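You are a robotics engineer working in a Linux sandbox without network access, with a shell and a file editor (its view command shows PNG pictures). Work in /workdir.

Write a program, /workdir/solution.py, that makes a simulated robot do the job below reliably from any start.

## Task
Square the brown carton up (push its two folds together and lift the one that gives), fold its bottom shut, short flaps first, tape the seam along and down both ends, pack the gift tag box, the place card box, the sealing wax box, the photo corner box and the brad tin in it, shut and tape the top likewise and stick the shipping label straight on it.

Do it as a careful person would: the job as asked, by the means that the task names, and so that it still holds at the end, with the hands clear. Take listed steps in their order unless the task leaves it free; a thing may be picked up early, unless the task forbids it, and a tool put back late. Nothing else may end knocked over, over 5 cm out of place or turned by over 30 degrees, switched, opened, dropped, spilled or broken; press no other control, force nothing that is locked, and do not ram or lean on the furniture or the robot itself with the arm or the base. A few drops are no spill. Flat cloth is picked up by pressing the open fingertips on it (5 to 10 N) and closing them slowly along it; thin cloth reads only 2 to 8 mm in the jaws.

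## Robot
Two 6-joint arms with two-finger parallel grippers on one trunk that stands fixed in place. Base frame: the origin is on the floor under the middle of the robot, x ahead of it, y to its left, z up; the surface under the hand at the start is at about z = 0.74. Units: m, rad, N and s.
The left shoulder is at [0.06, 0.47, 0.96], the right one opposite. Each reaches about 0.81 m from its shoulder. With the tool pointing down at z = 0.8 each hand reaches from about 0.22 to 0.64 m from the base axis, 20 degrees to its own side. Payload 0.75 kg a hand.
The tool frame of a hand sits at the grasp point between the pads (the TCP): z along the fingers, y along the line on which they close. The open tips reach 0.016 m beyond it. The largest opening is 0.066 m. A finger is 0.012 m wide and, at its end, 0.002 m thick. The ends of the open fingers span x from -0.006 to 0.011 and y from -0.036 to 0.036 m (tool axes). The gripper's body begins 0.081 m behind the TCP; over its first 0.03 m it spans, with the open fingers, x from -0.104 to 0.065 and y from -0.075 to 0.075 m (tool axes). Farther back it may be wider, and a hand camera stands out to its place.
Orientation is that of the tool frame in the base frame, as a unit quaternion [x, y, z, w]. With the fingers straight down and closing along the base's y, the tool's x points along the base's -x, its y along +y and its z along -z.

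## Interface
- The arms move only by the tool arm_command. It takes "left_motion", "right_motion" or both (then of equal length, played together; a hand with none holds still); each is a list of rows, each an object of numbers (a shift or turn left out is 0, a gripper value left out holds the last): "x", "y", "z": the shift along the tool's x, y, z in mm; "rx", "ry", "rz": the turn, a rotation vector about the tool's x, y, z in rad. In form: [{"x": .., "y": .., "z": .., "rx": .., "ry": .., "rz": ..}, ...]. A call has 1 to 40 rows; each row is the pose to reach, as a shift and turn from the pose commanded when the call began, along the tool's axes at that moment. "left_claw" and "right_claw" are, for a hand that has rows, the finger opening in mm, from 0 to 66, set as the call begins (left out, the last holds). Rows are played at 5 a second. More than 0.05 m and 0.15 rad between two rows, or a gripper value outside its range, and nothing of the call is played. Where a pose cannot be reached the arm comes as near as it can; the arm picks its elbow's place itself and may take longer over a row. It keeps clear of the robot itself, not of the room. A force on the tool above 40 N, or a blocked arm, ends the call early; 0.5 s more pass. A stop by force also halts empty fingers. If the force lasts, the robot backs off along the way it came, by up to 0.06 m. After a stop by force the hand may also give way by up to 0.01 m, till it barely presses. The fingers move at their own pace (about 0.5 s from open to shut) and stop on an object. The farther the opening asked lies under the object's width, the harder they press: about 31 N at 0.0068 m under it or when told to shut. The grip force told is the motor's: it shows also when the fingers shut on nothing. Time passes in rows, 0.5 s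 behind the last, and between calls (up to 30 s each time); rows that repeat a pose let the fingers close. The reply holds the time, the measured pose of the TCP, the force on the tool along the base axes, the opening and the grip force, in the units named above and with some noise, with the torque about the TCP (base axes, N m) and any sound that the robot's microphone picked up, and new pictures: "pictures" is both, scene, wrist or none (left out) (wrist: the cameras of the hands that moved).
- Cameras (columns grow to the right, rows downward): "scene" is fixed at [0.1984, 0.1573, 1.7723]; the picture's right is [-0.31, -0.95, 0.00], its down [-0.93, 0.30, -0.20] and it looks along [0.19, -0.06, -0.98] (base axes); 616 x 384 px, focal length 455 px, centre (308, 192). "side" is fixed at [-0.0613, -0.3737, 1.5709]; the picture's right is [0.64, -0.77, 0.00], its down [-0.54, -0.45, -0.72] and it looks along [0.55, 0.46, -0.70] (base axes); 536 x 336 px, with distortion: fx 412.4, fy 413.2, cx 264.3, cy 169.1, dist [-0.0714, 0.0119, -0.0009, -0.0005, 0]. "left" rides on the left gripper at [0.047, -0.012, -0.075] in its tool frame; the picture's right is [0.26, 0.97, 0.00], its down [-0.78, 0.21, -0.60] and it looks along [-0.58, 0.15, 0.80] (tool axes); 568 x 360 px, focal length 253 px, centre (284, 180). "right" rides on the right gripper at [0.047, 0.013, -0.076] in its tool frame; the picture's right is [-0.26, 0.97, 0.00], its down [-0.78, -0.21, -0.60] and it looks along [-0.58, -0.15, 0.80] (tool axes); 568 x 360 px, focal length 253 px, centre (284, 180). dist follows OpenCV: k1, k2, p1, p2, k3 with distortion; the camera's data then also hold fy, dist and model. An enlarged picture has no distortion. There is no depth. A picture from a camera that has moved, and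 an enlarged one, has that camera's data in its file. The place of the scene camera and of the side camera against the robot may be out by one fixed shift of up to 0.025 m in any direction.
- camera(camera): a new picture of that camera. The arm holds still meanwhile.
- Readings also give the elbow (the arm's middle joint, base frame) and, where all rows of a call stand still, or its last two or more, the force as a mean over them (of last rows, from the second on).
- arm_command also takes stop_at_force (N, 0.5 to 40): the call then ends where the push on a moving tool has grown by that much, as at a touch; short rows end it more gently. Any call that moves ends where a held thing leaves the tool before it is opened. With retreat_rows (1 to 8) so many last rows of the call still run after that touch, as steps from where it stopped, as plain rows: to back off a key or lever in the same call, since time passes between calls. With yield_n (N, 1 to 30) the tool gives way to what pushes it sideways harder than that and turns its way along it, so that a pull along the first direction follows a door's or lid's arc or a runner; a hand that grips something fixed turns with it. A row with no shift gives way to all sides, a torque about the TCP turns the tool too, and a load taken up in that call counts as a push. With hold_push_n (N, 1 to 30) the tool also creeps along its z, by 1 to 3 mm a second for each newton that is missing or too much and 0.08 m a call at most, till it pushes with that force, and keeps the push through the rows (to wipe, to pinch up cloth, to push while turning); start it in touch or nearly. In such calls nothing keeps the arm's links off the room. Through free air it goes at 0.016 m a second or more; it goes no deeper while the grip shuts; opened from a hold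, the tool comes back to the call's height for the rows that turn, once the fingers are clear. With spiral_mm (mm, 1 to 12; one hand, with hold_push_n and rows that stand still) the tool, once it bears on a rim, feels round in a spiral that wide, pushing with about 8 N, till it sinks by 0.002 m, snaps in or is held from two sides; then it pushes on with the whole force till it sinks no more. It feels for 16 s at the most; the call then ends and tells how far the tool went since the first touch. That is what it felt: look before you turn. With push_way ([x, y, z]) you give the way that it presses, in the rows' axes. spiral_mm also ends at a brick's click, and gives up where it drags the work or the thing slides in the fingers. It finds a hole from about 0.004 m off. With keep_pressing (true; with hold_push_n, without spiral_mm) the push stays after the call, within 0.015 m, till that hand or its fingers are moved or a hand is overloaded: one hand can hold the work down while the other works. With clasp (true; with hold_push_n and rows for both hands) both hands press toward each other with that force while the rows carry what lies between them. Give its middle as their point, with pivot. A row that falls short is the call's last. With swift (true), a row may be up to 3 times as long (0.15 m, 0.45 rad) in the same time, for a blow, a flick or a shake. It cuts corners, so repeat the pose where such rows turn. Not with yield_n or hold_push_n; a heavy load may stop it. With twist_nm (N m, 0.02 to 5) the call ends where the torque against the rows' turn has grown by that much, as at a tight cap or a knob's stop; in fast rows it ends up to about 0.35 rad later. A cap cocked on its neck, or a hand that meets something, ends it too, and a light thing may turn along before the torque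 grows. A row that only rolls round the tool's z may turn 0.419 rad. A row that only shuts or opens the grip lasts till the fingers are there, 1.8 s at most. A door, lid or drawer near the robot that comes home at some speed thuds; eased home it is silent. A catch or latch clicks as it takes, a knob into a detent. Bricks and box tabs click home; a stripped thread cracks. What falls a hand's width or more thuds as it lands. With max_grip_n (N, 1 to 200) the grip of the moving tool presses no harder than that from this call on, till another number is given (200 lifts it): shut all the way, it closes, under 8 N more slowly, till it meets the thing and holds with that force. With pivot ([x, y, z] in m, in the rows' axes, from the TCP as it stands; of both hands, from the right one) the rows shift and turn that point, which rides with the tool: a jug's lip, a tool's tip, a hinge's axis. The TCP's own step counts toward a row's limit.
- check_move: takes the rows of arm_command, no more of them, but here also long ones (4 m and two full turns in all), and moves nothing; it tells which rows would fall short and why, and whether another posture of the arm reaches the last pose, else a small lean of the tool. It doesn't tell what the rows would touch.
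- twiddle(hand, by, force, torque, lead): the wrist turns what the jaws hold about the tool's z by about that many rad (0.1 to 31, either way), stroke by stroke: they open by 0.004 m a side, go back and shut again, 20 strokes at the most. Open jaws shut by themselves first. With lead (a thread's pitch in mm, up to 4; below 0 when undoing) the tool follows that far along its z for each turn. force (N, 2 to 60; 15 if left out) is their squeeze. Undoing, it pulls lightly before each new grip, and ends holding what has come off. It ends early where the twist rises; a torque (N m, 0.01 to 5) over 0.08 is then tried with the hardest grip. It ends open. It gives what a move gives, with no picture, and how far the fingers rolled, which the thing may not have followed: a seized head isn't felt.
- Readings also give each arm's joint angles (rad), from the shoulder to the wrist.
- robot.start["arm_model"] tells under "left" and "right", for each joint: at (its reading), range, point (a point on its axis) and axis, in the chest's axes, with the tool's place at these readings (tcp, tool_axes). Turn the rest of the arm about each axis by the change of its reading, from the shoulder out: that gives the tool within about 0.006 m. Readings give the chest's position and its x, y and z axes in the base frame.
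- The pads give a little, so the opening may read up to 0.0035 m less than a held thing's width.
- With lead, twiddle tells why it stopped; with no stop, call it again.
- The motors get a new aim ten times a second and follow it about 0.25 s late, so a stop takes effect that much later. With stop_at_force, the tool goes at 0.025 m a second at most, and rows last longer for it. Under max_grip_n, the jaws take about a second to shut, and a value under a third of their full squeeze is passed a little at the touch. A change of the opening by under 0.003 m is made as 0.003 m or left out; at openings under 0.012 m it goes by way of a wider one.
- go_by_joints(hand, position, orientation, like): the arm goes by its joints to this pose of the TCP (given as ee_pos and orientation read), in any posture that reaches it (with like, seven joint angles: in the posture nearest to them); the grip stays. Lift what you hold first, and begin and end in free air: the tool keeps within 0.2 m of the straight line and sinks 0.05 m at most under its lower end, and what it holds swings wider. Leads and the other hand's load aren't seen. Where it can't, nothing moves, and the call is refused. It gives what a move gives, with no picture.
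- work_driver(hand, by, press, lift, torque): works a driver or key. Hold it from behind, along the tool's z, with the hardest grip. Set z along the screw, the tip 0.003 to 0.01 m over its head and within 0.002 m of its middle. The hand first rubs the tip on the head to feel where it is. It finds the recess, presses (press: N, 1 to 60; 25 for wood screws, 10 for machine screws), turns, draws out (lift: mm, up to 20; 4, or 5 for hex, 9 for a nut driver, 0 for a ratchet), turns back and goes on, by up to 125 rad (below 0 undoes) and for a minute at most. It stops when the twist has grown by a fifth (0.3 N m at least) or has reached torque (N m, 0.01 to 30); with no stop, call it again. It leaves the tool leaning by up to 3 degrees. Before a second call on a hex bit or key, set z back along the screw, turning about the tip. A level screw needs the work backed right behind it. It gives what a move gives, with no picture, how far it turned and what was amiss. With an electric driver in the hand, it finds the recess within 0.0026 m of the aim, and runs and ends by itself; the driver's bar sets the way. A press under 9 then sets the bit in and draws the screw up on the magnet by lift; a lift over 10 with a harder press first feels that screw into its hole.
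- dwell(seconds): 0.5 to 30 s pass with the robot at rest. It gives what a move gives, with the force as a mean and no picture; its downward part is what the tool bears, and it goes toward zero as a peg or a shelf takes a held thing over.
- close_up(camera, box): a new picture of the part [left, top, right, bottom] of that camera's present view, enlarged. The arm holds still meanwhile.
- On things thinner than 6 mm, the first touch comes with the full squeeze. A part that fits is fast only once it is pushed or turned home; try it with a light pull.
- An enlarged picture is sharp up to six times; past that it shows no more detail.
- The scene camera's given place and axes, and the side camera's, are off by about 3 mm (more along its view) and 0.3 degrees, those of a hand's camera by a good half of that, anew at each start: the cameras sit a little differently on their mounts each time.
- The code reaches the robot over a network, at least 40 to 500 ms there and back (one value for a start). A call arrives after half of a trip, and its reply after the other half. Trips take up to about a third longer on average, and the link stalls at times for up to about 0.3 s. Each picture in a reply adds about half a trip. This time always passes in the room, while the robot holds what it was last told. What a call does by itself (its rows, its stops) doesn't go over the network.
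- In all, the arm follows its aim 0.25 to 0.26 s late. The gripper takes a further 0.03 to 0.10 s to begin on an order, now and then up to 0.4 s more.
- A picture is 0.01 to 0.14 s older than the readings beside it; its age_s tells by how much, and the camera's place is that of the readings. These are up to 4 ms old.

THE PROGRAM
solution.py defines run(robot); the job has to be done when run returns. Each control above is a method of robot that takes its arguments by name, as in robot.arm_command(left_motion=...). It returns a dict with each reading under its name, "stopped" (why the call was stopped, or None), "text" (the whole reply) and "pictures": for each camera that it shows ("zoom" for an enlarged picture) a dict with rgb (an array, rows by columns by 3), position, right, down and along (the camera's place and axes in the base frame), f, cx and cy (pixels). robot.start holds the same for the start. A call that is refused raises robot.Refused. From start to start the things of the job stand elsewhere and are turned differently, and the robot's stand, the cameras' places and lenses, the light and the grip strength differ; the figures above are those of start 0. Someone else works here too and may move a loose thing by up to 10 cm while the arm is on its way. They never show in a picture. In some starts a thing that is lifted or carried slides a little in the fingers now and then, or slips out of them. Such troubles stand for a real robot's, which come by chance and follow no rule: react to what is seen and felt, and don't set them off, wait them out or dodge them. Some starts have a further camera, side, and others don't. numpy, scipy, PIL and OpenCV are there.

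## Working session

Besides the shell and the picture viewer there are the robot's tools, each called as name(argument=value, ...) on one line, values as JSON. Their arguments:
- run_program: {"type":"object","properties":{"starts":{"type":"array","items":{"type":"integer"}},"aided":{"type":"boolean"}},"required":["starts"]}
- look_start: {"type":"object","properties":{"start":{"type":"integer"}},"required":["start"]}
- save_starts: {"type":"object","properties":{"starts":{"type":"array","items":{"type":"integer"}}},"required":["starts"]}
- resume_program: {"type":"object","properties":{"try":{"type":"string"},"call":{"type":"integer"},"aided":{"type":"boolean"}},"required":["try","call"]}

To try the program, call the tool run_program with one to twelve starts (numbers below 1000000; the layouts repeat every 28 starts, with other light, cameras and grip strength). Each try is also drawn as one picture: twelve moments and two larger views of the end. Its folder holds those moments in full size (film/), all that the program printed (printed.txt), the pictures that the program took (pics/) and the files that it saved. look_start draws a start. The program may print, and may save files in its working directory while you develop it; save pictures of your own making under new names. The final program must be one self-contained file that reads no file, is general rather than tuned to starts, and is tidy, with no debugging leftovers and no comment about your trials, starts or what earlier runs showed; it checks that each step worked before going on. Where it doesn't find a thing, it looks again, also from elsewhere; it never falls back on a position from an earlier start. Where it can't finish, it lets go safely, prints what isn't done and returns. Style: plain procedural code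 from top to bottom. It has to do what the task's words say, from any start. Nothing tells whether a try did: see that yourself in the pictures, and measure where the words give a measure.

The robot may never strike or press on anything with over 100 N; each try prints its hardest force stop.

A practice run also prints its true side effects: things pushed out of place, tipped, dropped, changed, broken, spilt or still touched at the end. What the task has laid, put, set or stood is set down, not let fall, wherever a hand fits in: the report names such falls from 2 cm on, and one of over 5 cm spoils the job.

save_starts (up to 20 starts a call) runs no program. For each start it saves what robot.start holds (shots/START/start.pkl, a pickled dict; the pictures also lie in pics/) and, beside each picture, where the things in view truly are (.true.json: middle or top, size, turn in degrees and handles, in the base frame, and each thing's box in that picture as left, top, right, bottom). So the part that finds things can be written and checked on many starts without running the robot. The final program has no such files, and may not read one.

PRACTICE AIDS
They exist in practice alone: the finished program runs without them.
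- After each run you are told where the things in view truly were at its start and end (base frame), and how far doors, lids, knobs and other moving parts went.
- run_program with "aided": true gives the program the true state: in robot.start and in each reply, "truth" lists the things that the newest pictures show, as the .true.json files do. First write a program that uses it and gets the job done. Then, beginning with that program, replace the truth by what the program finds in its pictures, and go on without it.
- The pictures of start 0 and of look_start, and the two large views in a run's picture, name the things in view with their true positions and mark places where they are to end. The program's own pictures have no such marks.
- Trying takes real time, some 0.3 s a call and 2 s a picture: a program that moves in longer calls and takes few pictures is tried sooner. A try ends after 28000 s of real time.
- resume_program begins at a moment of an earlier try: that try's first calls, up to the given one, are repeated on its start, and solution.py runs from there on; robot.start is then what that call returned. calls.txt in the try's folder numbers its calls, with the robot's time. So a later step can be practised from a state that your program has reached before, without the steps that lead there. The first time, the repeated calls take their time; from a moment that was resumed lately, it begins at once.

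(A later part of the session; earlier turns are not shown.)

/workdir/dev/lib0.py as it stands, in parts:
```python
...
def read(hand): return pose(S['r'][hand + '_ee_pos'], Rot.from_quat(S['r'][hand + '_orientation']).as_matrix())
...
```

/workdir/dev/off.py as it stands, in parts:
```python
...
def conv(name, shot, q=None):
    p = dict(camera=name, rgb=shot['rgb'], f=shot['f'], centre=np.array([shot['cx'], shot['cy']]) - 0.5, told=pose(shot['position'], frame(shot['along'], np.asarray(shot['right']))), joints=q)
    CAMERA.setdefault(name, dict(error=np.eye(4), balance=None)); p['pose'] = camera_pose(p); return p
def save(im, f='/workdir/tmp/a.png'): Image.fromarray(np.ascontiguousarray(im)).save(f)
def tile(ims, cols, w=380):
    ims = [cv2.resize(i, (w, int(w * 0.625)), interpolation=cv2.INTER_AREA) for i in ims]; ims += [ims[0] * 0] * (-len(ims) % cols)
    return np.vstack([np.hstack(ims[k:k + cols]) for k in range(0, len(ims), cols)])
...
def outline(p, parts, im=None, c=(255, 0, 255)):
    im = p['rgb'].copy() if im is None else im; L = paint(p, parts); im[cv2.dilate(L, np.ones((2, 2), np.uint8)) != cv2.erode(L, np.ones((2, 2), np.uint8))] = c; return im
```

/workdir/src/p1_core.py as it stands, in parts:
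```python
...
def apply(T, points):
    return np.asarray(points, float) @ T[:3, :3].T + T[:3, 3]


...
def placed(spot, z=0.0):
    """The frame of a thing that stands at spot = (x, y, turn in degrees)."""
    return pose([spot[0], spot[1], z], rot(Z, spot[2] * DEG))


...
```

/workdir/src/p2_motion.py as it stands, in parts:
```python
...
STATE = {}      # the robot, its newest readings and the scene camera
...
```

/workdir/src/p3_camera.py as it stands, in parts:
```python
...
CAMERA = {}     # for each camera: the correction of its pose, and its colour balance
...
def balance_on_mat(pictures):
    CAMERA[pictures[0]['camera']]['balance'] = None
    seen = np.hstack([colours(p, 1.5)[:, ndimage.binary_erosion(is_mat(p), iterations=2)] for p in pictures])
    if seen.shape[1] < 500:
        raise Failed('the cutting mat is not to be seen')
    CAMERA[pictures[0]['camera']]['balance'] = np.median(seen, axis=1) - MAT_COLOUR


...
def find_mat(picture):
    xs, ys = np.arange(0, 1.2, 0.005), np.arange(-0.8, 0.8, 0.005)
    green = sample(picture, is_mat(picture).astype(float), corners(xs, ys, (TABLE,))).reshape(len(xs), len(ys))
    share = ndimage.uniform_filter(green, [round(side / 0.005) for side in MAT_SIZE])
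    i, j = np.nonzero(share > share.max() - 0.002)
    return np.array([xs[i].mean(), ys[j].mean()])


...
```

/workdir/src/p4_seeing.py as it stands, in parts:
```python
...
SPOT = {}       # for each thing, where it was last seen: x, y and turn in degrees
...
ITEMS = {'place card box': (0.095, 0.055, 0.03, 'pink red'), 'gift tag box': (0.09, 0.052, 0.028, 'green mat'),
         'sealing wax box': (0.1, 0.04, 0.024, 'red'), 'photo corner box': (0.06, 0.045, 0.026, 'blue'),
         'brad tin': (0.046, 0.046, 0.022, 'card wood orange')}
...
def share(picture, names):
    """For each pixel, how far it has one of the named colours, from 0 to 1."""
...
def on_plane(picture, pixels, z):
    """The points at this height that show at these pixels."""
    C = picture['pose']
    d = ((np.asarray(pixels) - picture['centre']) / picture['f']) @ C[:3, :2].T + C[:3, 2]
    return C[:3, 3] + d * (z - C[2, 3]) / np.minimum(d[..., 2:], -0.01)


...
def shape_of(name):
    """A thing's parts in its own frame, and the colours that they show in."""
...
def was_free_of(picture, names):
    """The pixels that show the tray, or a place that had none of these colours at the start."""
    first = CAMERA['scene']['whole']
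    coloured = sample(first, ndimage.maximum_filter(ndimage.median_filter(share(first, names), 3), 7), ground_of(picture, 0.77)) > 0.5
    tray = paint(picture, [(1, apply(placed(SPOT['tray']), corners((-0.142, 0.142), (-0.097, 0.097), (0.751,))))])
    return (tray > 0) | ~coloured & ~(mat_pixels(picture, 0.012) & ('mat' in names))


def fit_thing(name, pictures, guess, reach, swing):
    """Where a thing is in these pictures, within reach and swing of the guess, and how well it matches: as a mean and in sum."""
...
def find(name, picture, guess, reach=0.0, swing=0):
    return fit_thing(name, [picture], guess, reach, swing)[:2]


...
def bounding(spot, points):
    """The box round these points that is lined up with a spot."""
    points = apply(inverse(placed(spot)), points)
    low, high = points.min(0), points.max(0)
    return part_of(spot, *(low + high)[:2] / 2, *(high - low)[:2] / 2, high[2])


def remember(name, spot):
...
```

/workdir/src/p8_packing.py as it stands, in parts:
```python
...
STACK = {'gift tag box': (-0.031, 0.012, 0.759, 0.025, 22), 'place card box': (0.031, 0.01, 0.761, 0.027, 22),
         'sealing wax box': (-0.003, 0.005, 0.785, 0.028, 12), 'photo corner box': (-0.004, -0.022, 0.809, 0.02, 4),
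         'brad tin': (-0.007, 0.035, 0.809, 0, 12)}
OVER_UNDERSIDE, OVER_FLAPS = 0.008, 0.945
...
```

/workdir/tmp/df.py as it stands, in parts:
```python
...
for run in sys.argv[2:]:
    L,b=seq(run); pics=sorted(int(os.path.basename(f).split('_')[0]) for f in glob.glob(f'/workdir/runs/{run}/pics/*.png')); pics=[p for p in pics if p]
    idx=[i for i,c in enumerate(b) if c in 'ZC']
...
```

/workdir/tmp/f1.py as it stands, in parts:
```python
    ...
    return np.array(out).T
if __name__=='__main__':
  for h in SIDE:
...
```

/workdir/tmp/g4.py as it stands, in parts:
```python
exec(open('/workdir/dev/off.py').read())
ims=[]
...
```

View /workdir/tmp/a.png

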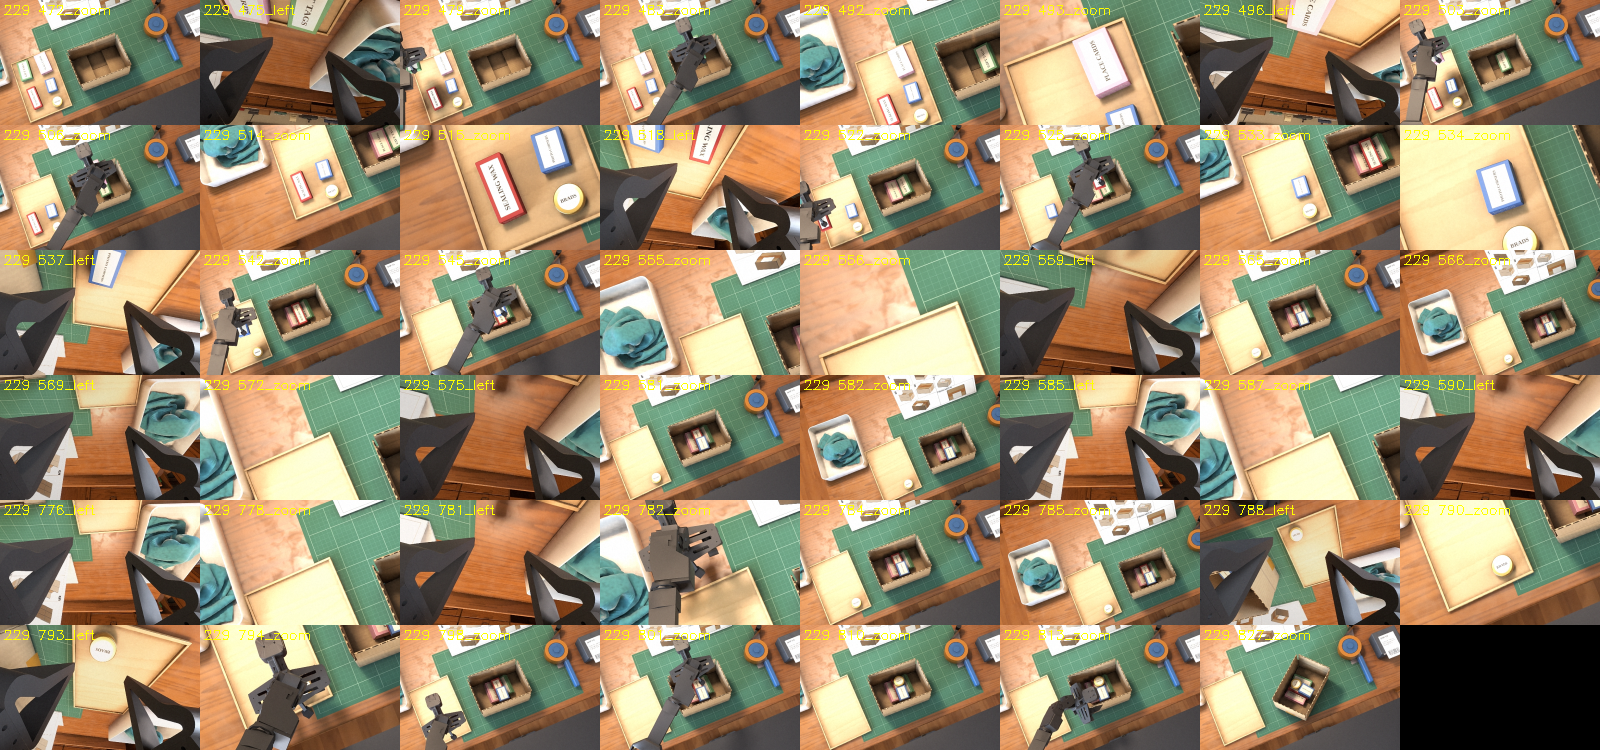

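View /workdir/tmp/b.png

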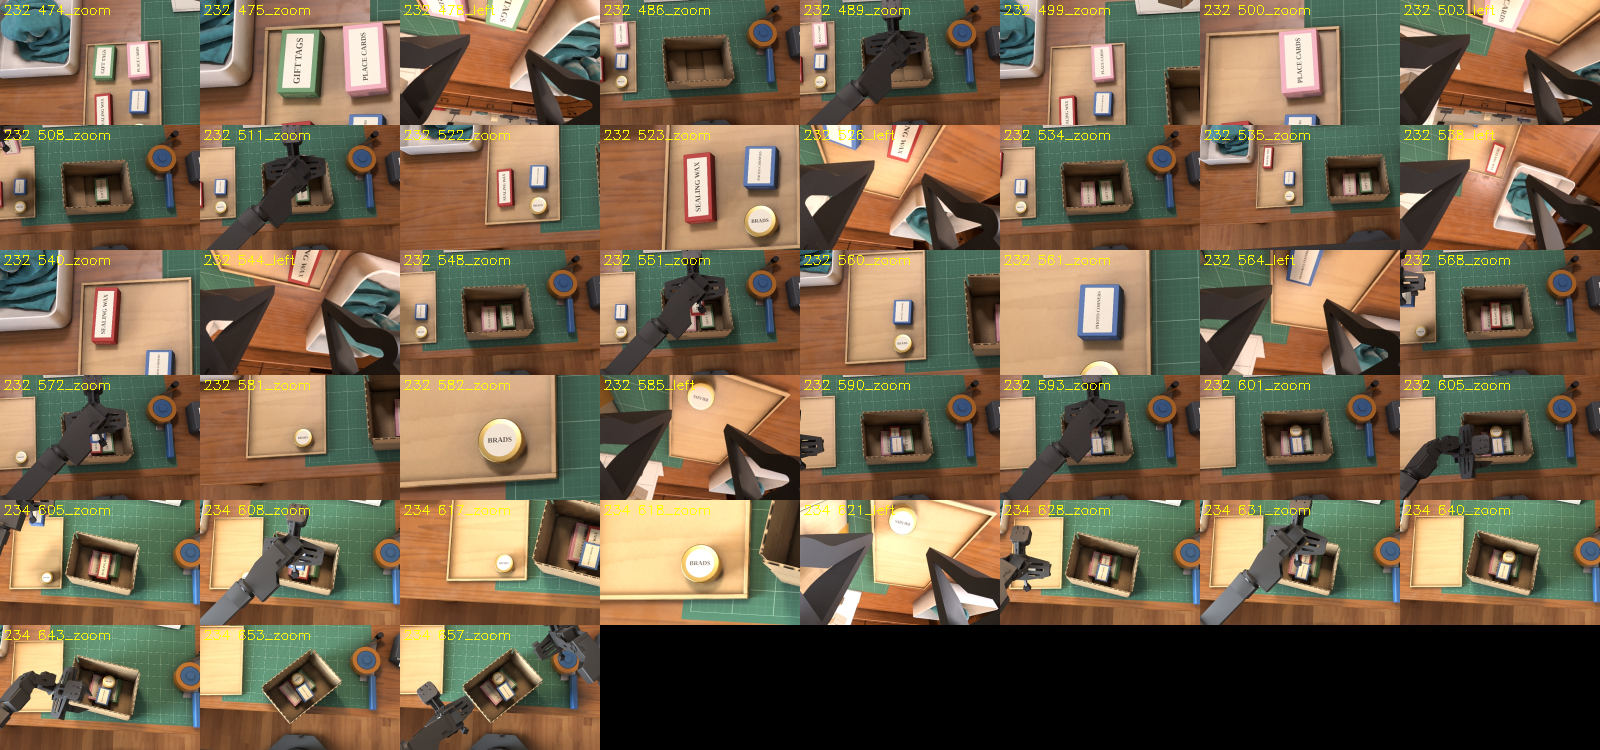

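```bash
cd /workdir && sed -n 116,252p src/p4_seeing.py | cut -c1-185; sed -n 360,374p src/p4_seeing.py | cut -c1-170; cat dev/off.py | head -50 | cut -c1-200
```

```text
                (1, disc(0, 0, 0.037, (0.798,)))], ['blue', 'orange wood card']
    if name == 'label':
        return [(1, corners((-0.025, 0.08), (-0.052, 0.052), (LABEL_HEIGHT,))),
                (2, corners((-0.057, 0.057), (-0.038, 0.038), (LABEL_HEIGHT,)))], ['dark', 'white']
    if name == 'stuck label':
        top = STANCES['upright'][1] + HEIGHT / 2 + 0.002
        return [(1, corners((-0.07, 0.07), (-0.051, 0.051), (top,))),
                (2, corners((-0.057, 0.057), (-0.038, 0.038), (top,)))], ['card wood orange', 'white']
    length, breadth, height, paints = ITEMS[name]
    a, b, rest = length / 2, breadth / 2, REST[name]
    if length != breadth:
        body, label = corners((-a, a), (-b, b), (0, height)), corners((0.0065 - a, a - 0.0065), (0.0065 - b, b - 0.0065), (height,))
    elif rest == 'label up':
        return [(1, disc(0, 0, a + 0.003, (TRAY_FLOOR + height,))), (2, disc(0, 0, a - 0.0055, (TRAY_FLOOR + height,)))], [paints, 'paper']
    else:
        body, label, paints = disc(0, 0, a, (0, height)), disc(0, 0, a - 0.0055, (height,)), 'gold'
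    body, label = ((points - height / 2 * Z) @ ITEM_RESTS[rest].T for points in (body, label))
    lift = (TRAY_FLOOR - body[:, 2].min()) * Z
    return [(1, body + lift), (2, label + lift)], [paints, 'paper'] if rest == 'label up' else [paints]


def unhidden(picture):
    """The pixels that the carton does not cover."""
    return paint(picture, carton_parts(STATE['stance'], SPOT['carton']) if picture['camera'] == 'scene' and 'carton' in SPOT else []) == 0


def mat_pixels(picture, margin):
    """The pixels that show the mat and so much round it, or what stands before it."""
    return paint(picture, [(1, corners(*[m + np.array([-1, 1]) * (s / 2 + margin) for m, s in zip(STATE['mat'], MAT_SIZE)], (TABLE,)))]) > 0


def ground_of(picture, z=TABLE):
    """For each pixel, the point at this height that it shows."""
    return on_plane(picture, np.stack(np.indices(picture['rgb'].shape[:2])[::-1], -1), z)


def was_free_of(picture, names):
    """The pixels that show the tray, or a place that had none of these colours at the start."""
    first = CAMERA['scene']['whole']
    coloured = sample(first, ndimage.maximum_filter(ndimage.median_filter(share(first, names), 3), 7), ground_of(picture, 0.77)) > 0.5
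    tray = paint(picture, [(1, apply(placed(SPOT['tray']), corners((-0.142, 0.142), (-0.097, 0.097), (0.751,))))])
    return (tray > 0) | ~coloured & ~(mat_pixels(picture, 0.012) & ('mat' in names))


def fit_thing(name, pictures, guess, reach, swing):
    """Where a thing is in these pictures, within reach and swing of the guess, and how well it matches: as a mean and in sum."""
    parts, paints = shape_of(name)
    clues = [[clue(picture, names) * (unhidden(picture) if name in ITEMS else 1) for names in paints] for picture in pictures]
    if REST.get(name, 'label up') != 'label up':
        clues = [[field * was_free_of(picture, paints[0])] for picture, (field,) in zip(pictures, clues)]

    def model(picture, spot):
        bodies = [(number, apply(placed(spot), points)) for number, points in parts]
        hidden = name in ITEMS and (bodies[1][1].mean(0) - bodies[0][1].mean(0)) @ (picture['pose'][:3, 3] - bodies[1][1].mean(0)) < -1e-6
        return bodies[:1] if hidden else bodies

    def match(spot):
        return np.mean([agreement(picture, model(picture, spot), fields) for picture, fields in zip(pictures, clues)], 0)

    if reach:
        guess = scan(pictures[0], lambda x: model(pictures[0], x), clues[0], np.array(guess, float), reach, np.arange(-swing, swing + 1, 8))
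    spot = climb(lambda x: match(x)[0], guess, [0.004, 0.004, 4])
    return spot, *match(spot)[::-1]


def find(name, picture, guess, reach=0.0, swing=0):
    return fit_thing(name, [picture], guess, reach, swing)[:2]


def around(spot, reach, top=0.8):
    return corners(spot[0] + np.array([-reach, reach]), spot[1] + np.array([-reach, reach]), (TABLE, top))


def part_of(spot, x, y, a, b, top, turn=0):
    """A box to keep clear of, given in the frame of a thing."""
    return (*apply(placed(spot), [x, y, 0])[:2], spot[2] + turn), a, b, top


def bounding(spot, points):
    """The box round these points that is lined up with a spot."""
    points = apply(inverse(placed(spot)), points)
    low, high = points.min(0), points.max(0)
    return part_of(spot, *(low + high)[:2] / 2, *(high - low)[:2] / 2, high[2])


def remember(name, spot):
    SPOT[name] = np.array(spot, float)
    if name == 'tape gun':
        BLOCKS[name] = [part_of(spot, 0, 0, 0.052, 0.022, 0.802, turn) for turn in (0, 45, 90, 135)] + [
            part_of(spot, 0.075, -0.043, 0.045, 0.03, 0.798), part_of(spot, -0.126, -0.027, 0.066, 0.012, 0.784)]
    elif name == 'label':
        BLOCKS['feeder'] = [part_of(spot, 0.026, 0, 0.062, 0.062, LABEL_HEIGHT)]
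    elif name == 'tray':
        BLOCKS[name] = [part_of(spot, 0, 0, 0.145, 0.1, 0.752)]
    else:
        BLOCKS[name] = [bounding(spot, apply(placed(spot), shape_of(name)[0][0][1]))]


def look_down(spot):
    """A picture of the table round a spot, from the camera of the hand on that side."""
    hand = 'left' if spot[1] > 0 else 'right'
    turn = bearing(np.r_[spot[:2], 0] - SHOULDER[hand])
    if len(ARM[hand]['held']):
        return CAMERA['scene']['whole']
    approach(hand, choose(hand, [[tip(np.r_[spot[:2], 0.97] - back * heading(turn), tool(turn, tilt))]
                                 for back, tilt in ((0.02, -10), (0.06, 0), (0.12, 15), (0.22, 35))], 0.066), 0.066)
    return take(hand)


def glance(name, guess, reach, swing):
    """Where the scene camera shows a thing, seen first widely and then close up, and how well it matches there."""
    body = np.vstack([points for _, points in shape_of(name)[0]])
    spot = find(name, look_at(around(guess, reach + np.abs(body[:, :2]).max() / 2), 0), guess, reach, swing)[0]
    return find(name, look_at(apply(placed(spot), body), 0.04), spot, 0.03, 8)


def look_for(name, guess=None, reach=0.13, swing=40):
    """Find a thing with the scene camera, if need be with the hands away, and then with a hand's camera."""
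    guess, enough = SPOT[name] if guess is None else guess, LABEL_MATCH if name == 'label' else 0.3
    for wider in (0, 0.1):
        spot, match = glance(name, guess, reach + wider, swing)
        if match > enough:
            return remember(name, spot)
        park(*[hand for hand in SIDE if not len(ARM[hand]['held'])])
    for step in (0, 0), (0, 0.08), (0, -0.08), (0.08, 0), (-0.08, 0):
        spot = find(name, look_down(np.add(guess[:2], step)), guess, reach + 0.05, swing)[0]
        spot, match = find(name, look_down(spot), spot, 0.03, 16)
        if match > enough:
            return remember(name, spot)
    raise Failed(f'the {name} is not to be seen')


def apart(a, b):
    """How far two spots are from each other, a degree counting as 2 mm."""
    return np.linalg.norm(np.subtract(a[:2], b[:2])) + 0.002 * abs(a[2] - b[2])




def look_round():
    """Find all the things of the job. The tray, whose colour is much like the table's, is found by the things that fill it."""
    x, y = STATE['mat']
    look_for('tape gun', (x, y - 0.28, 0), 0.2)
    look_for('label', (x - 0.05, y - 0.45, 0), 0.2, 56)
    picture = look_at(around((x - 0.03, y + 0.35), 0.2), 0)
    for name in ITEMS:
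        remember(name, find(name, picture, (x - 0.03, y + 0.35, 0), 0.22, 40)[0])
    outlines = np.vstack([apply(placed(SPOT[name]), shape_of(name)[0][0][1]) for name in ITEMS])
    remember('tray', bounding((0, 0, np.median([SPOT[name][2] for name in ITEMS])), outlines)[0])
    find_leaflet()
    BLOCKS.pop('unknown', None)
    expect_carton('flat', (x - 0.04, y, 90), np.zeros(4))
import sys, pickle, glob, time
from PIL import Image
for _f in sorted(glob.glob('/workdir/src/p*.py')): exec(compile(open(_f).read(), _f, 'exec'))
np.set_printoptions(precision=4, suppress=True, linewidth=200)
for h in SIDE: ARM[h] = dict(offset=np.zeros(6), q=HOME.copy(), way=np.zeros(6), bias=np.zeros(6), lag=LAG.copy(), seen=[], load=NO_FORCE, push=NO_FORCE, held=np.zeros((0, 3)), opening=0.066)
DBG = False
def conv(name, shot, q=None):
    p = dict(camera=name, rgb=shot['rgb'], f=shot['f'], centre=np.array([shot['cx'], shot['cy']]) - 0.5, told=pose(shot['position'], frame(shot['along'], np.asarray(shot['right']))), joints=q)
    CAMERA.setdefault(name, dict(error=np.eye(4), balance=None)); p['pose'] = camera_pose(p); return p
def save(im, f='/workdir/tmp/a.png'): Image.fromarray(np.ascontiguousarray(im)).save(f)
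def tile(ims, cols, w=380):
    ims = [cv2.resize(i, (w, int(w * 0.625)), interpolation=cv2.INTER_AREA) for i in ims]; ims += [ims[0] * 0] * (-len(ims) % cols)
    return np.vstack([np.hstack(ims[k:k + cols]) for k in range(0, len(ims), cols)])
def calib(run, views=None, verbose=True):
    CAMERA.clear()
    for h in SIDE: ARM[h]['offset'] = np.zeros(6); MOUNT[h] = np.eye(4)
    d = pickle.load(open(run + '/data.pkl', 'rb')); t = time.time()
    P = {k: conv('scene', d[k]) for k in ('scene', 'mat', 'gun', 'tray')}; CAMERA['scene']['whole'] = P['scene']
    V = [conv(h, s, q) for i, (h, q, s) in enumerate(d['views']) if views is None or i % 6 in views]
    balance_on_mat([P['mat']])
    for h in SIDE: balance_on_mat([v for v in V if v['camera'] == h])
    mat = find_mat(P['scene'])
    for v in V + [P['mat']]: v['marks'] = grid_marks(v)
    R = {h: calibrate_arm(h, [v for v in V if v['camera'] == h], mat) for h in SIDE}
    grid = join_arms({h: R[h][0] for h in SIDE}); s = calibrate_scene(P['mat'], V, mat, grid)
    for p in P.values(): p['pose'] = camera_pose(p)
    if verbose:
        print(run[5:], 'L', np.round(ARM['left']['offset'] / DEG, 1), 'R', np.round(ARM['right']['offset'] / DEG, 1), 'grid', np.round(grid % 0.05 * 1000, 1), 'apart', np.round(wrap(R['left'][0] - R['
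    return d, P, V, grid
def rect(p, z, x0, x1, y0, y1, res=0.0005, grid=0.02):
    xs = np.arange(x1, x0, -res); ys = np.arange(y1, y0, -res)
    u = project(p, corners(xs, ys, (z,))).reshape(len(xs), len(ys), 2).astype(np.float32)
    im = cv2.remap(p['rgb'], u[..., 0], u[..., 1], cv2.INTER_CUBIC)
    for x in np.arange(np.ceil(x0 / grid) * grid, x1, grid) if grid else []:
        r = int(round((x1 - x) / res)); im[r:r + 1, ::5] = (255, 255, 0); cv2.putText(im, f'{x:.2f}', (0, r), 0, 0.35, (255, 255, 0))
    for y in np.arange(np.ceil(y0 / grid) * grid, y1, grid) if grid else []:
        c = int(round((y1 - y) / res)); im[::5, c:c + 1] = (255, 255, 0); cv2.putText(im, f'{y:.2f}', (c, 10), 0, 0.3, (255, 255, 0))
    return im
def restore(run, stage=None):
    f = (sorted(glob.glob(f'/workdir/runs/{run}/marks/*{stage or ""}.pkl')) or [open(f'/workdir/runs/{run}/log.txt').readline().split()[2]])[-1]
    for k, v in pickle.load(open(f, 'rb'))[0].items(): globals()[k].update(v)
    P = pickle.load(open(f'/workdir/runs/{run}/pics.pkl', 'rb'))
    for p in P: p['rgb'] = cv2.imdecode(p['jpg'], 1)
    return P
def outline(p, parts, im=None, c=(255, 0, 255)):
    im = p['rgb'].copy() if im is None else im; L = paint(p, parts); im[cv2.dilate(L, np.ones((2, 2), np.uint8)) != cv2.erode(L, np.ones((2, 2), np.uint8))] = c; return im
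```

```bash
cd /workdir && sed -n 18,108p src/p4_seeing.py | cut -c1-175 | grep -n -A14 "^def scan\|^def agreement\|^def clue" | cut -d- -f2- | head -60; grep -n -A12 "^def scan\|^def agreement\|^def clue\|^def balance_on_mat\|^def share" src/p3_camera.py | cut -d- -f2- | cut -c1-175 | head -70; ls runs/188_start229/pics | grep png | sort -n | head -26 | tr '\n' ' '
```

```text
26:def clue(picture, names):
    """For each pixel: 1 where it has one of these colours, -1 where it hasn't, 0 where the robot may hide it."""
    return 2 * share(picture, names) - 1 + (0 if 'dark' in names else share(picture, 'dark'))


def paint(picture, parts):
    """An image of which part shows where. A part is (number, points of a convex body); later ones cover earlier ones."""
    image = np.zeros(picture['rgb'].shape[:2], np.uint8)
    for number, points in parts:
        cv2.fillConvexPoly(image, cv2.convexHull(np.round(16 * project(picture, points)).astype(np.int32)), number, shift=4)
    return image


39:def agreement(picture, parts, clues):
    """How well the parts agree with the clues, one for each number: in sum, and as a mean from -1 to 1."""
    image = paint(picture, parts)
    u, v, w, h = cv2.boundingRect(image)
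    image = image[v:v + h, u:u + w]
    total = sum(float(field[v:v + h, u:u + w][image == k + 1].sum()) for k, field in enumerate(clues))
    return total, total / max(np.count_nonzero(image), 1)


def climb(score, x, steps, rounds=5):
    """Search from x for the highest score, in ever finer steps."""
    x = np.array(x, float)
    best = score(x)
    for moves in (np.diag(steps)[np.flatnonzero(steps)] / 2 ** k for k in range(rounds)):
        for _ in range(15):
-
73:def scan(picture, model, clues, guess, reach, turns):
    """The place within reach of the guess, and the turn, at which a model agrees best with the clues."""
    found = []
    small = [cv2.resize(field.astype(np.float32), None, fx=0.5, fy=0.5, interpolation=cv2.INTER_AREA) for field in clues]
    z = np.mean(model(guess)[-1][1][:, 2])
    middle = on_plane(picture, np.array(picture['rgb'].shape[1::-1]) / 2, z)
    for turn in turns:
        image = paint(picture, model(np.r_[middle[:2], guess[2] + turn, guess[3:]]))[::2, ::2]
        u, v, w, h = cv2.boundingRect(image)
        anchor = np.clip((project(picture, middle) / 2 - [u, v]).astype(int), 0, [w - 1, h - 1])
        score = sum(cv2.filter2D(field, -1, (image[v:v + h, u:u + w] == k + 1).astype(np.float32), anchor=tuple(anchor.tolist()),
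                                 borderType=cv2.BORDER_CONSTANT) for k, field in enumerate(small))
        spots = on_plane(picture, 2 * np.stack(np.indices(score.shape)[::-1], -1), z)[..., :2]
        score[np.linalg.norm(spots - guess[:2], axis=2) > reach] = -1e9
        found.append((score.max(), np.r_[spots.reshape(-1, 2)[score.argmax()], guess[2] + turn, guess[3:]]))
72:def balance_on_mat(pictures):
    CAMERA[pictures[0]['camera']]['balance'] = None
    seen = np.hstack([colours(p, 1.5)[:, ndimage.binary_erosion(is_mat(p), iterations=2)] for p in pictures])
    if seen.shape[1] < 500:
        raise Failed('the cutting mat is not to be seen')
    CAMERA[pictures[0]['camera']]['balance'] = np.median(seen, axis=1) - MAT_COLOUR


def grid_marks(picture, most=700):
    """Points on the mat's bold lines, as rays in the camera's axes, and the lines' directions there."""
    grey = np.log(picture['rgb'].astype(np.float32).sum(2) + 10)

    def slope(order, sigma=1.0):
000_left.png 000_right.png 000_scene.png 000_side.png 005_scene.png 006_zoom.png 008_left.png 010_left.png 014_left.png 016_left.png 019_left.png 024_left.png 032_right.png 034_right.png 038_right.png 040_right.png 043_right.png 048_right.png 054_zoom.png 055_zoom.png 056_zoom.png 057_zoom.png 058_zoom.png 060_zoom.png 061_zoom.png 066_zoom.png 
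```

```bash
cd /workdir && grep -n -B1 -A16 "^def share\|^def colours\|^PAINTS" src/p3_camera.py | cut -d- -f2- | cut -c1-180 | head -50; cat > tmp/tin.py <<'E'
exec(open('/workdir/dev/off.py').read())
import json, os
num=lambda f:int(os.path.basename(f).split('_')[0])
def load(f):
    j=json.load(open(f[:-3]+'json')); j['rgb']=np.array(Image.open(f).convert('RGB')); j.setdefault('f',j.get('focal'))
    return j
def setup(run):
    CAMERA.clear(); SPOT.clear(); STATE.clear()
    fs=sorted(glob.glob(run+'/pics/*.png'),key=num)
    whole=conv('scene',load([f for f in fs if 'scene' in f and num(f)>0][0])); CAMERA['scene']['whole']=whole
    z=[f for f in fs if 'zoom' in f]
    balance_on_mat([conv('scene',load(z[0]))]); STATE['mat']=np.array(find_mat(whole))
    x,y=STATE['mat'][:2]
    def mid(p): return on_plane(p,np.array(p['rgb'].shape[1::-1])/2,0.77)[:2]
    P=[conv('scene',load(f)) for f in z[1:10]]
    k=int(np.argmin([np.linalg.norm(mid(p)-(x-0.03,y+0.35)) for p in P]))
    return P[k],z[1+k]
if __name__=='__main__':
    p,f=setup('/workdir/runs/188_start229'); x,y=STATE['mat'][:2]; print(f,x,y)
    im=p['rgb'].copy()
    for name in ITEMS:
        s,m,t=fit_thing(name,[p],(x-0.03,y+0.35,0),0.22,40); print(name,s,m,t)
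        im=outline(p,[(n,apply(placed(s),q)) for n,q in shape_of(name)[0]],im)
    print(fit_thing('brad tin',[p],(0.33,0.30,0),0.04,0))
    g=lambda n:np.repeat((255*share(p,n)).astype(np.uint8)[...,None],3,2)
    save(tile([im,g('paper'),g('card wood orange')],3,460))
E
python3 tmp/tin.py
```

```text
59:def colours(picture, blur=0.8):
    """Redness and blueness against green, and brightness, as logarithms, with the camera's cast taken out."""
    rgb = np.log(cv2.GaussianBlur(picture['rgb'].astype(np.float32), (0, 0), blur) + 3)
    raw = np.dstack([rgb[..., 0] - rgb[..., 1], rgb[..., 2] - rgb[..., 1], rgb[..., 1]])
    balance = CAMERA[picture['camera']]['balance']
    return np.moveaxis(raw - (0 if balance is None else balance.astype(np.float32)), 2, 0)


def is_mat(picture):
    red, blue, light = colours(picture, 1.5)
    return (red < -0.13) & (red > -0.62) & (blue < -0.11) & (light > 3.3)


def balance_on_mat(pictures):
    CAMERA[pictures[0]['camera']]['balance'] = None
    seen = np.hstack([colours(p, 1.5)[:, ndimage.binary_erosion(is_mat(p), iterations=2)] for p in pictures])
    if seen.shape[1] < 500:
/workdir/runs/188_start229/pics/058_zoom.png 0.47250000000000003 0.007500000000000673
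place card box [0.5064 0.3076 5.5   ] 0.3623064241911236 1101.4115295410156
gift tag box [ 0.5066  0.3965 -2.5   ] 0.7329201515543337 2103.4808349609375
sealing wax box [0.3714 0.3969 3.    ] 0.5084905046977023 1284.9555053710938
photo corner box [ 0.3942  0.306  -3.    ] 0.5358804292430832 906.7096862792969
brad tin [ 0.6101  0.3572 24.    ] 0.6155803935225451 635.8945465087891
(array([0.3217, 0.3048, 8.25  ]), np.float64(0.5841520925867174), np.float64(690.4677734375))
```

View /workdir/tmp/a.png

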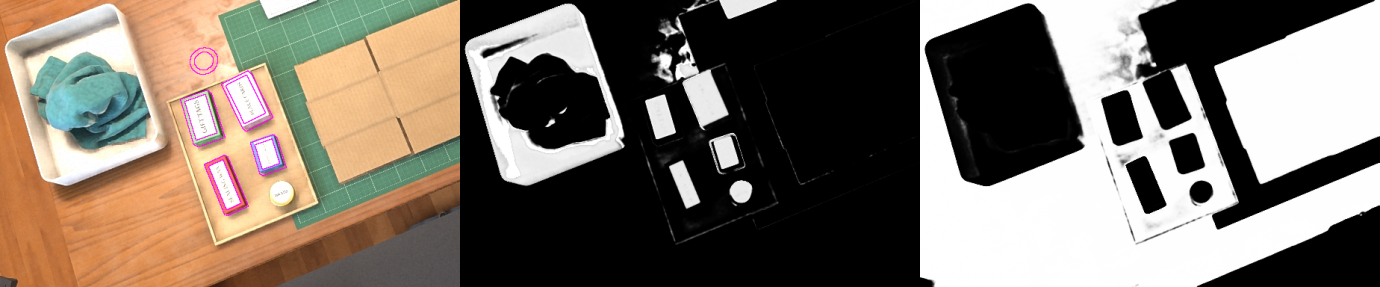

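```bash
cd /workdir && python3 - <<'E'
def sub(f,a,b):
    s=open(f).read(); assert s.count(a)==1,(f,a,s.count(a)); open(f,'w').write(s.replace(a,b))
f='src/p4_seeing.py'
sub(f,"""for picture, (field,) in zip(pictures, clues)]
""","""for picture, (field,) in zip(pictures, clues)]
    elif name == 'brad tin':    # glare on the table looks much like its label
        clues = [[rim, np.where(was_free_of(picture, 'paper') | (picture['camera'] != 'scene'), label, -1)]
                 for picture, (rim, label) in zip(pictures, clues)]
""")
sub(f,"""    outlines = np.vstack([apply(placed(SPOT[name]), shape_of(name)[0][0][1]) for name in ITEMS])
    remember('tray', bounding((0, 0, np.median([SPOT[name][2] for name in ITEMS])), outlines)[0])
""","""        found = [thing for thing in ITEMS if thing in SPOT]
        outlines = np.vstack([apply(placed(SPOT[thing]), shape_of(thing)[0][0][1]) for thing in found])
        remember('tray', bounding((0, 0, np.median([SPOT[thing][2] for thing in found])), outlines)[0])
""")
f='src/p8_packing.py'
sub(f,"'photo corner box': (-0.004,","'photo corner box': (-0.001,")
sub(f,"'brad tin': (-0.007,","'brad tin': (-0.001,")
E
cat > tmp/tin2.py <<'E'
exec(open('/workdir/tmp/tin.py').read().split("if __name__")[0])
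old={}; src=open('/workdir/src_bak_187/p4_seeing.py').read(); a=src.index('def fit_thing'); b=src.index('def find(')
exec(src[a:b].replace('def fit_thing','def old_fit'))
for run in sys.argv[1:]:
    p,f=setup(run); x,y=STATE['mat'][:2]; g=(x-0.03,y+0.35,0)
    for name in ITEMS:
        s,m=find(name,p,g,0.22,40); remember(name,s)
        found=[t for t in ITEMS if t in SPOT]
        remember('tray',bounding((0,0,np.median([SPOT[t][2] for t in found])),np.vstack([apply(placed(SPOT[t]),shape_of(t)[0][0][1]) for t in found]))[0])
    o=old_fit('brad tin',[p],g,0.22,40)
    line=f"{run[-3:]} first: to photo {1000*np.linalg.norm(s[:2]-SPOT['photo corner box'][:2]):.0f} m {m:.2f} old {o[1]:.2f} d {1000*np.linalg.norm(s[:2]-o[0][:2]):.0f}"
    fs=sorted(glob.glob(run+'/pics/*.png'),key=num); k=max(i for i,f in enumerate(fs) if f.endswith('left.png'))
    for f in (fs[k-2],fs[k-1]):
        if 'zoom' not in f: continue
        q=conv('scene',load(f)); n=fit_thing('brad tin',[q],s,0.13,0); o=old_fit('brad tin',[q],s,0.13,0)
        line+=f" | {n[1]:.2f}/{o[1]:.2f} d {1000*np.linalg.norm(n[0][:2]-o[0][:2]):.0f} mv {1000*np.linalg.norm(n[0][:2]-s[:2]):.0f}"
    if run.endswith('229'):
        for k in (555,556,566,572,582):
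            q=conv('scene',load(f'{run}/pics/{k}_zoom.png')); n=fit_thing('brad tin',[q],(0.61,0.357,0),0.3 if k in(566,582) else 0.06,0); o=old_fit('brad tin',[q],(0.61,0.357,0),0.3 if k in(566,582) else 0.06,0)
            line+=f"\n   {k} new {n[0][:2]} {n[1]:.2f} old {o[0][:2]} {o[1]:.2f}"
    print(line,flush=True)
E
(OMP_NUM_THREADS=1 timeout 200 python3 tmp/tin2.py runs/188_* runs/186_start20[5-9] runs/186_start210 > tmp/t1.txt 2>&1 & OMP_NUM_THREADS=1 timeout 200 python3 tmp/tin2.py runs/187_* runs/186_start21[1-6] > tmp/t2.txt 2>&1; wait); cat tmp/t1.txt tmp/t2.txt | cut -c1-120
```

```text
229 first: to photo 72 m 0.60 old 0.62 d 293 | 0.57/0.57 d 0 mv 5
   555 new [0.665 0.337] 0.10 old [0.5742 0.3273] 0.57
   556 new [0.6547 0.3462] 0.15 old [0.6101 0.3575] 0.61
   566 new [0.3225 0.311 ] 0.67 old [0.5747 0.3267] 0.56
   572 new [0.669  0.3357] 0.29 old [0.6088 0.3578] 0.62
   582 new [0.3225 0.311 ] 0.67 old [0.5749 0.3277] 0.55
230 first: to photo 76 m 0.68 old 0.68 d 0 | 0.65/0.65 d 0 mv 8 | 0.63/0.63 d 0 mv 6
231 first: to photo 75 m 0.65 old 0.65 d 0 | 0.65/0.65 d 0 mv 1
232 first: to photo 77 m 0.71 old 0.71 d 0 | 0.72/0.72 d 0 mv 0 | 0.70/0.70 d 0 mv 1
233 first: to photo 76 m 0.76 old 0.76 d 0 | 0.73/0.73 d 0 mv 2 | 0.73/0.73 d 0 mv 2
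234 first: to photo 78 m 0.73 old 0.73 d 0 | 0.70/0.70 d 0 mv 3 | 0.71/0.71 d 0 mv 0
236 first: to photo 66 m 0.56 old 0.56 d 0 | 0.55/0.55 d 0 mv 132
237 first: to photo 80 m 0.89 old 0.89 d 0 | 0.81/0.81 d 0 mv 1 | 0.81/0.81 d 0 mv 1
238 first: to photo 79 m 0.76 old 0.76 d 0 | 0.76/0.76 d 0 mv 0
240 first: to photo 81 m 0.86 old 0.86 d 0 | 0.87/0.87 d 0 mv 1 | 0.88/0.88 d 0 mv 0
241 first: to photo 75 m 0.70 old 0.70 d 0 | 0.69/0.69 d 0 mv 1 | 0.64/0.64 d 0 mv 2
242 first: to photo 82 m 0.66 old 0.69 d 3 | 0.68/0.68 d 0 mv 2 | 0.69/0.69 d 0 mv 3
205 first: to photo 80 m 0.86 old 0.86 d 0 | 0.87/0.87 d 0 mv 0 | 0.89/0.89 d 0 mv 0
206 first: to photo 78 m 0.79 old 0.79 d 0 | 0.79/0.79 d 0 mv 1 | 0.79/0.79 d 0 mv 1
207 first: to photo 81 m 0.58 old 0.59 d 2 | 0.53/0.53 d 0 mv 1 | 0.53/0.53 d 0 mv 2
208 first: to photo 80 m 0.89 old 0.89 d 0 | 0.90/0.90 d 0 mv 0 | 0.89/0.89 d 0 mv 0
209 first: to photo 74 m 0.72 old 0.72 d 0 | 0.71/0.71 d 0 mv 1 | 0.68/0.68 d 0 mv 1
210 first: to photo 79 m 0.86 old 0.86 d 0 | 0.86/0.86 d 0 mv 1 | 0.88/0.88 d 0 mv 1
217 first: to photo 76 m 0.72 old 0.72 d 0 | 0.70/0.70 d 0 mv 1 | 0.68/0.68 d 0 mv 2
218 first: to photo 77 m 0.74 old 0.74 d 0 | 0.74/0.74 d 0 mv 1 | 0.71/0.71 d 0 mv 1
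219 first: to photo 79 m 0.82 old 0.82 d 0 | 0.83/0.83 d 0 mv 0 | 0.84/0.84 d 0 mv 1
220 first: to photo 79 m 0.74 old 0.74 d 0 | 0.72/0.72 d 0 mv 1 | 0.71/0.71 d 0 mv 0
221 first: to photo 80 m 0.82 old 0.82 d 0 | 0.82/0.82 d 0 mv 0 | 0.83/0.83 d 0 mv 1
222 first: to photo 76 m 0.74 old 0.74 d 0 | 0.76/0.76 d 0 mv 2 | 0.74/0.74 d 0 mv 2
223 first: to photo 81 m 0.90 old 0.90 d 0 | 0.88/0.88 d 0 mv 0 | 0.88/0.88 d 0 mv 0
224 first: to photo 80 m 0.86 old 0.88 d 1 | 0.87/0.87 d 0 mv 1 | 0.89/0.89 d 0 mv 0
225 first: to photo 78 m 0.79 old 0.79 d 0 | 0.79/0.79 d 0 mv 1
226 first: to photo 79 m 0.85 old 0.85 d 0 | 0.84/0.84 d 0 mv 1
235 first: to photo 77 m 0.45 old 0.44 d 8 | 0.45/0.45 d 0 mv 18
243 first: to photo 80 m 0.88 old 0.88 d 0 | 0.28/0.28 d 0 mv 21 | 0.15/0.15 d 0 mv 85
211 first: to photo 78 m 0.81 old 0.81 d 0 | 0.81/0.81 d 0 mv 0 | 0.80/0.80 d 0 mv 0
212 first: to photo 76 m 0.75 old 0.75 d 0 | 0.75/0.75 d 0 mv 3 | 0.73/0.73 d 0 mv 3
213 first: to photo 79 m 0.60 old 0.60 d 0 | 0.62/0.62 d 0 mv 2 | 0.65/0.65 d 0 mv 3
214 first: to photo 82 m 0.66 old 0.67 d 1 | 0.67/0.67 d 0 mv 2 | 0.66/0.66 d 0 mv 1
215 first: to photo 80 m 0.84 old 0.84 d 0 | 0.85/0.85 d 0 mv 0 | 0.87/0.87 d 0 mv 0
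216 first: to photo 78 m 0.78 old 0.78 d 0 | 0.77/0.77 d 0 mv 1 | 0.76/0.76 d 0 mv 1
```

```bash
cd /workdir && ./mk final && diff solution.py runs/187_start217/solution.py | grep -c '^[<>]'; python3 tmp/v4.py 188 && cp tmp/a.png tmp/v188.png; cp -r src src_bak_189
```

```text
12
```

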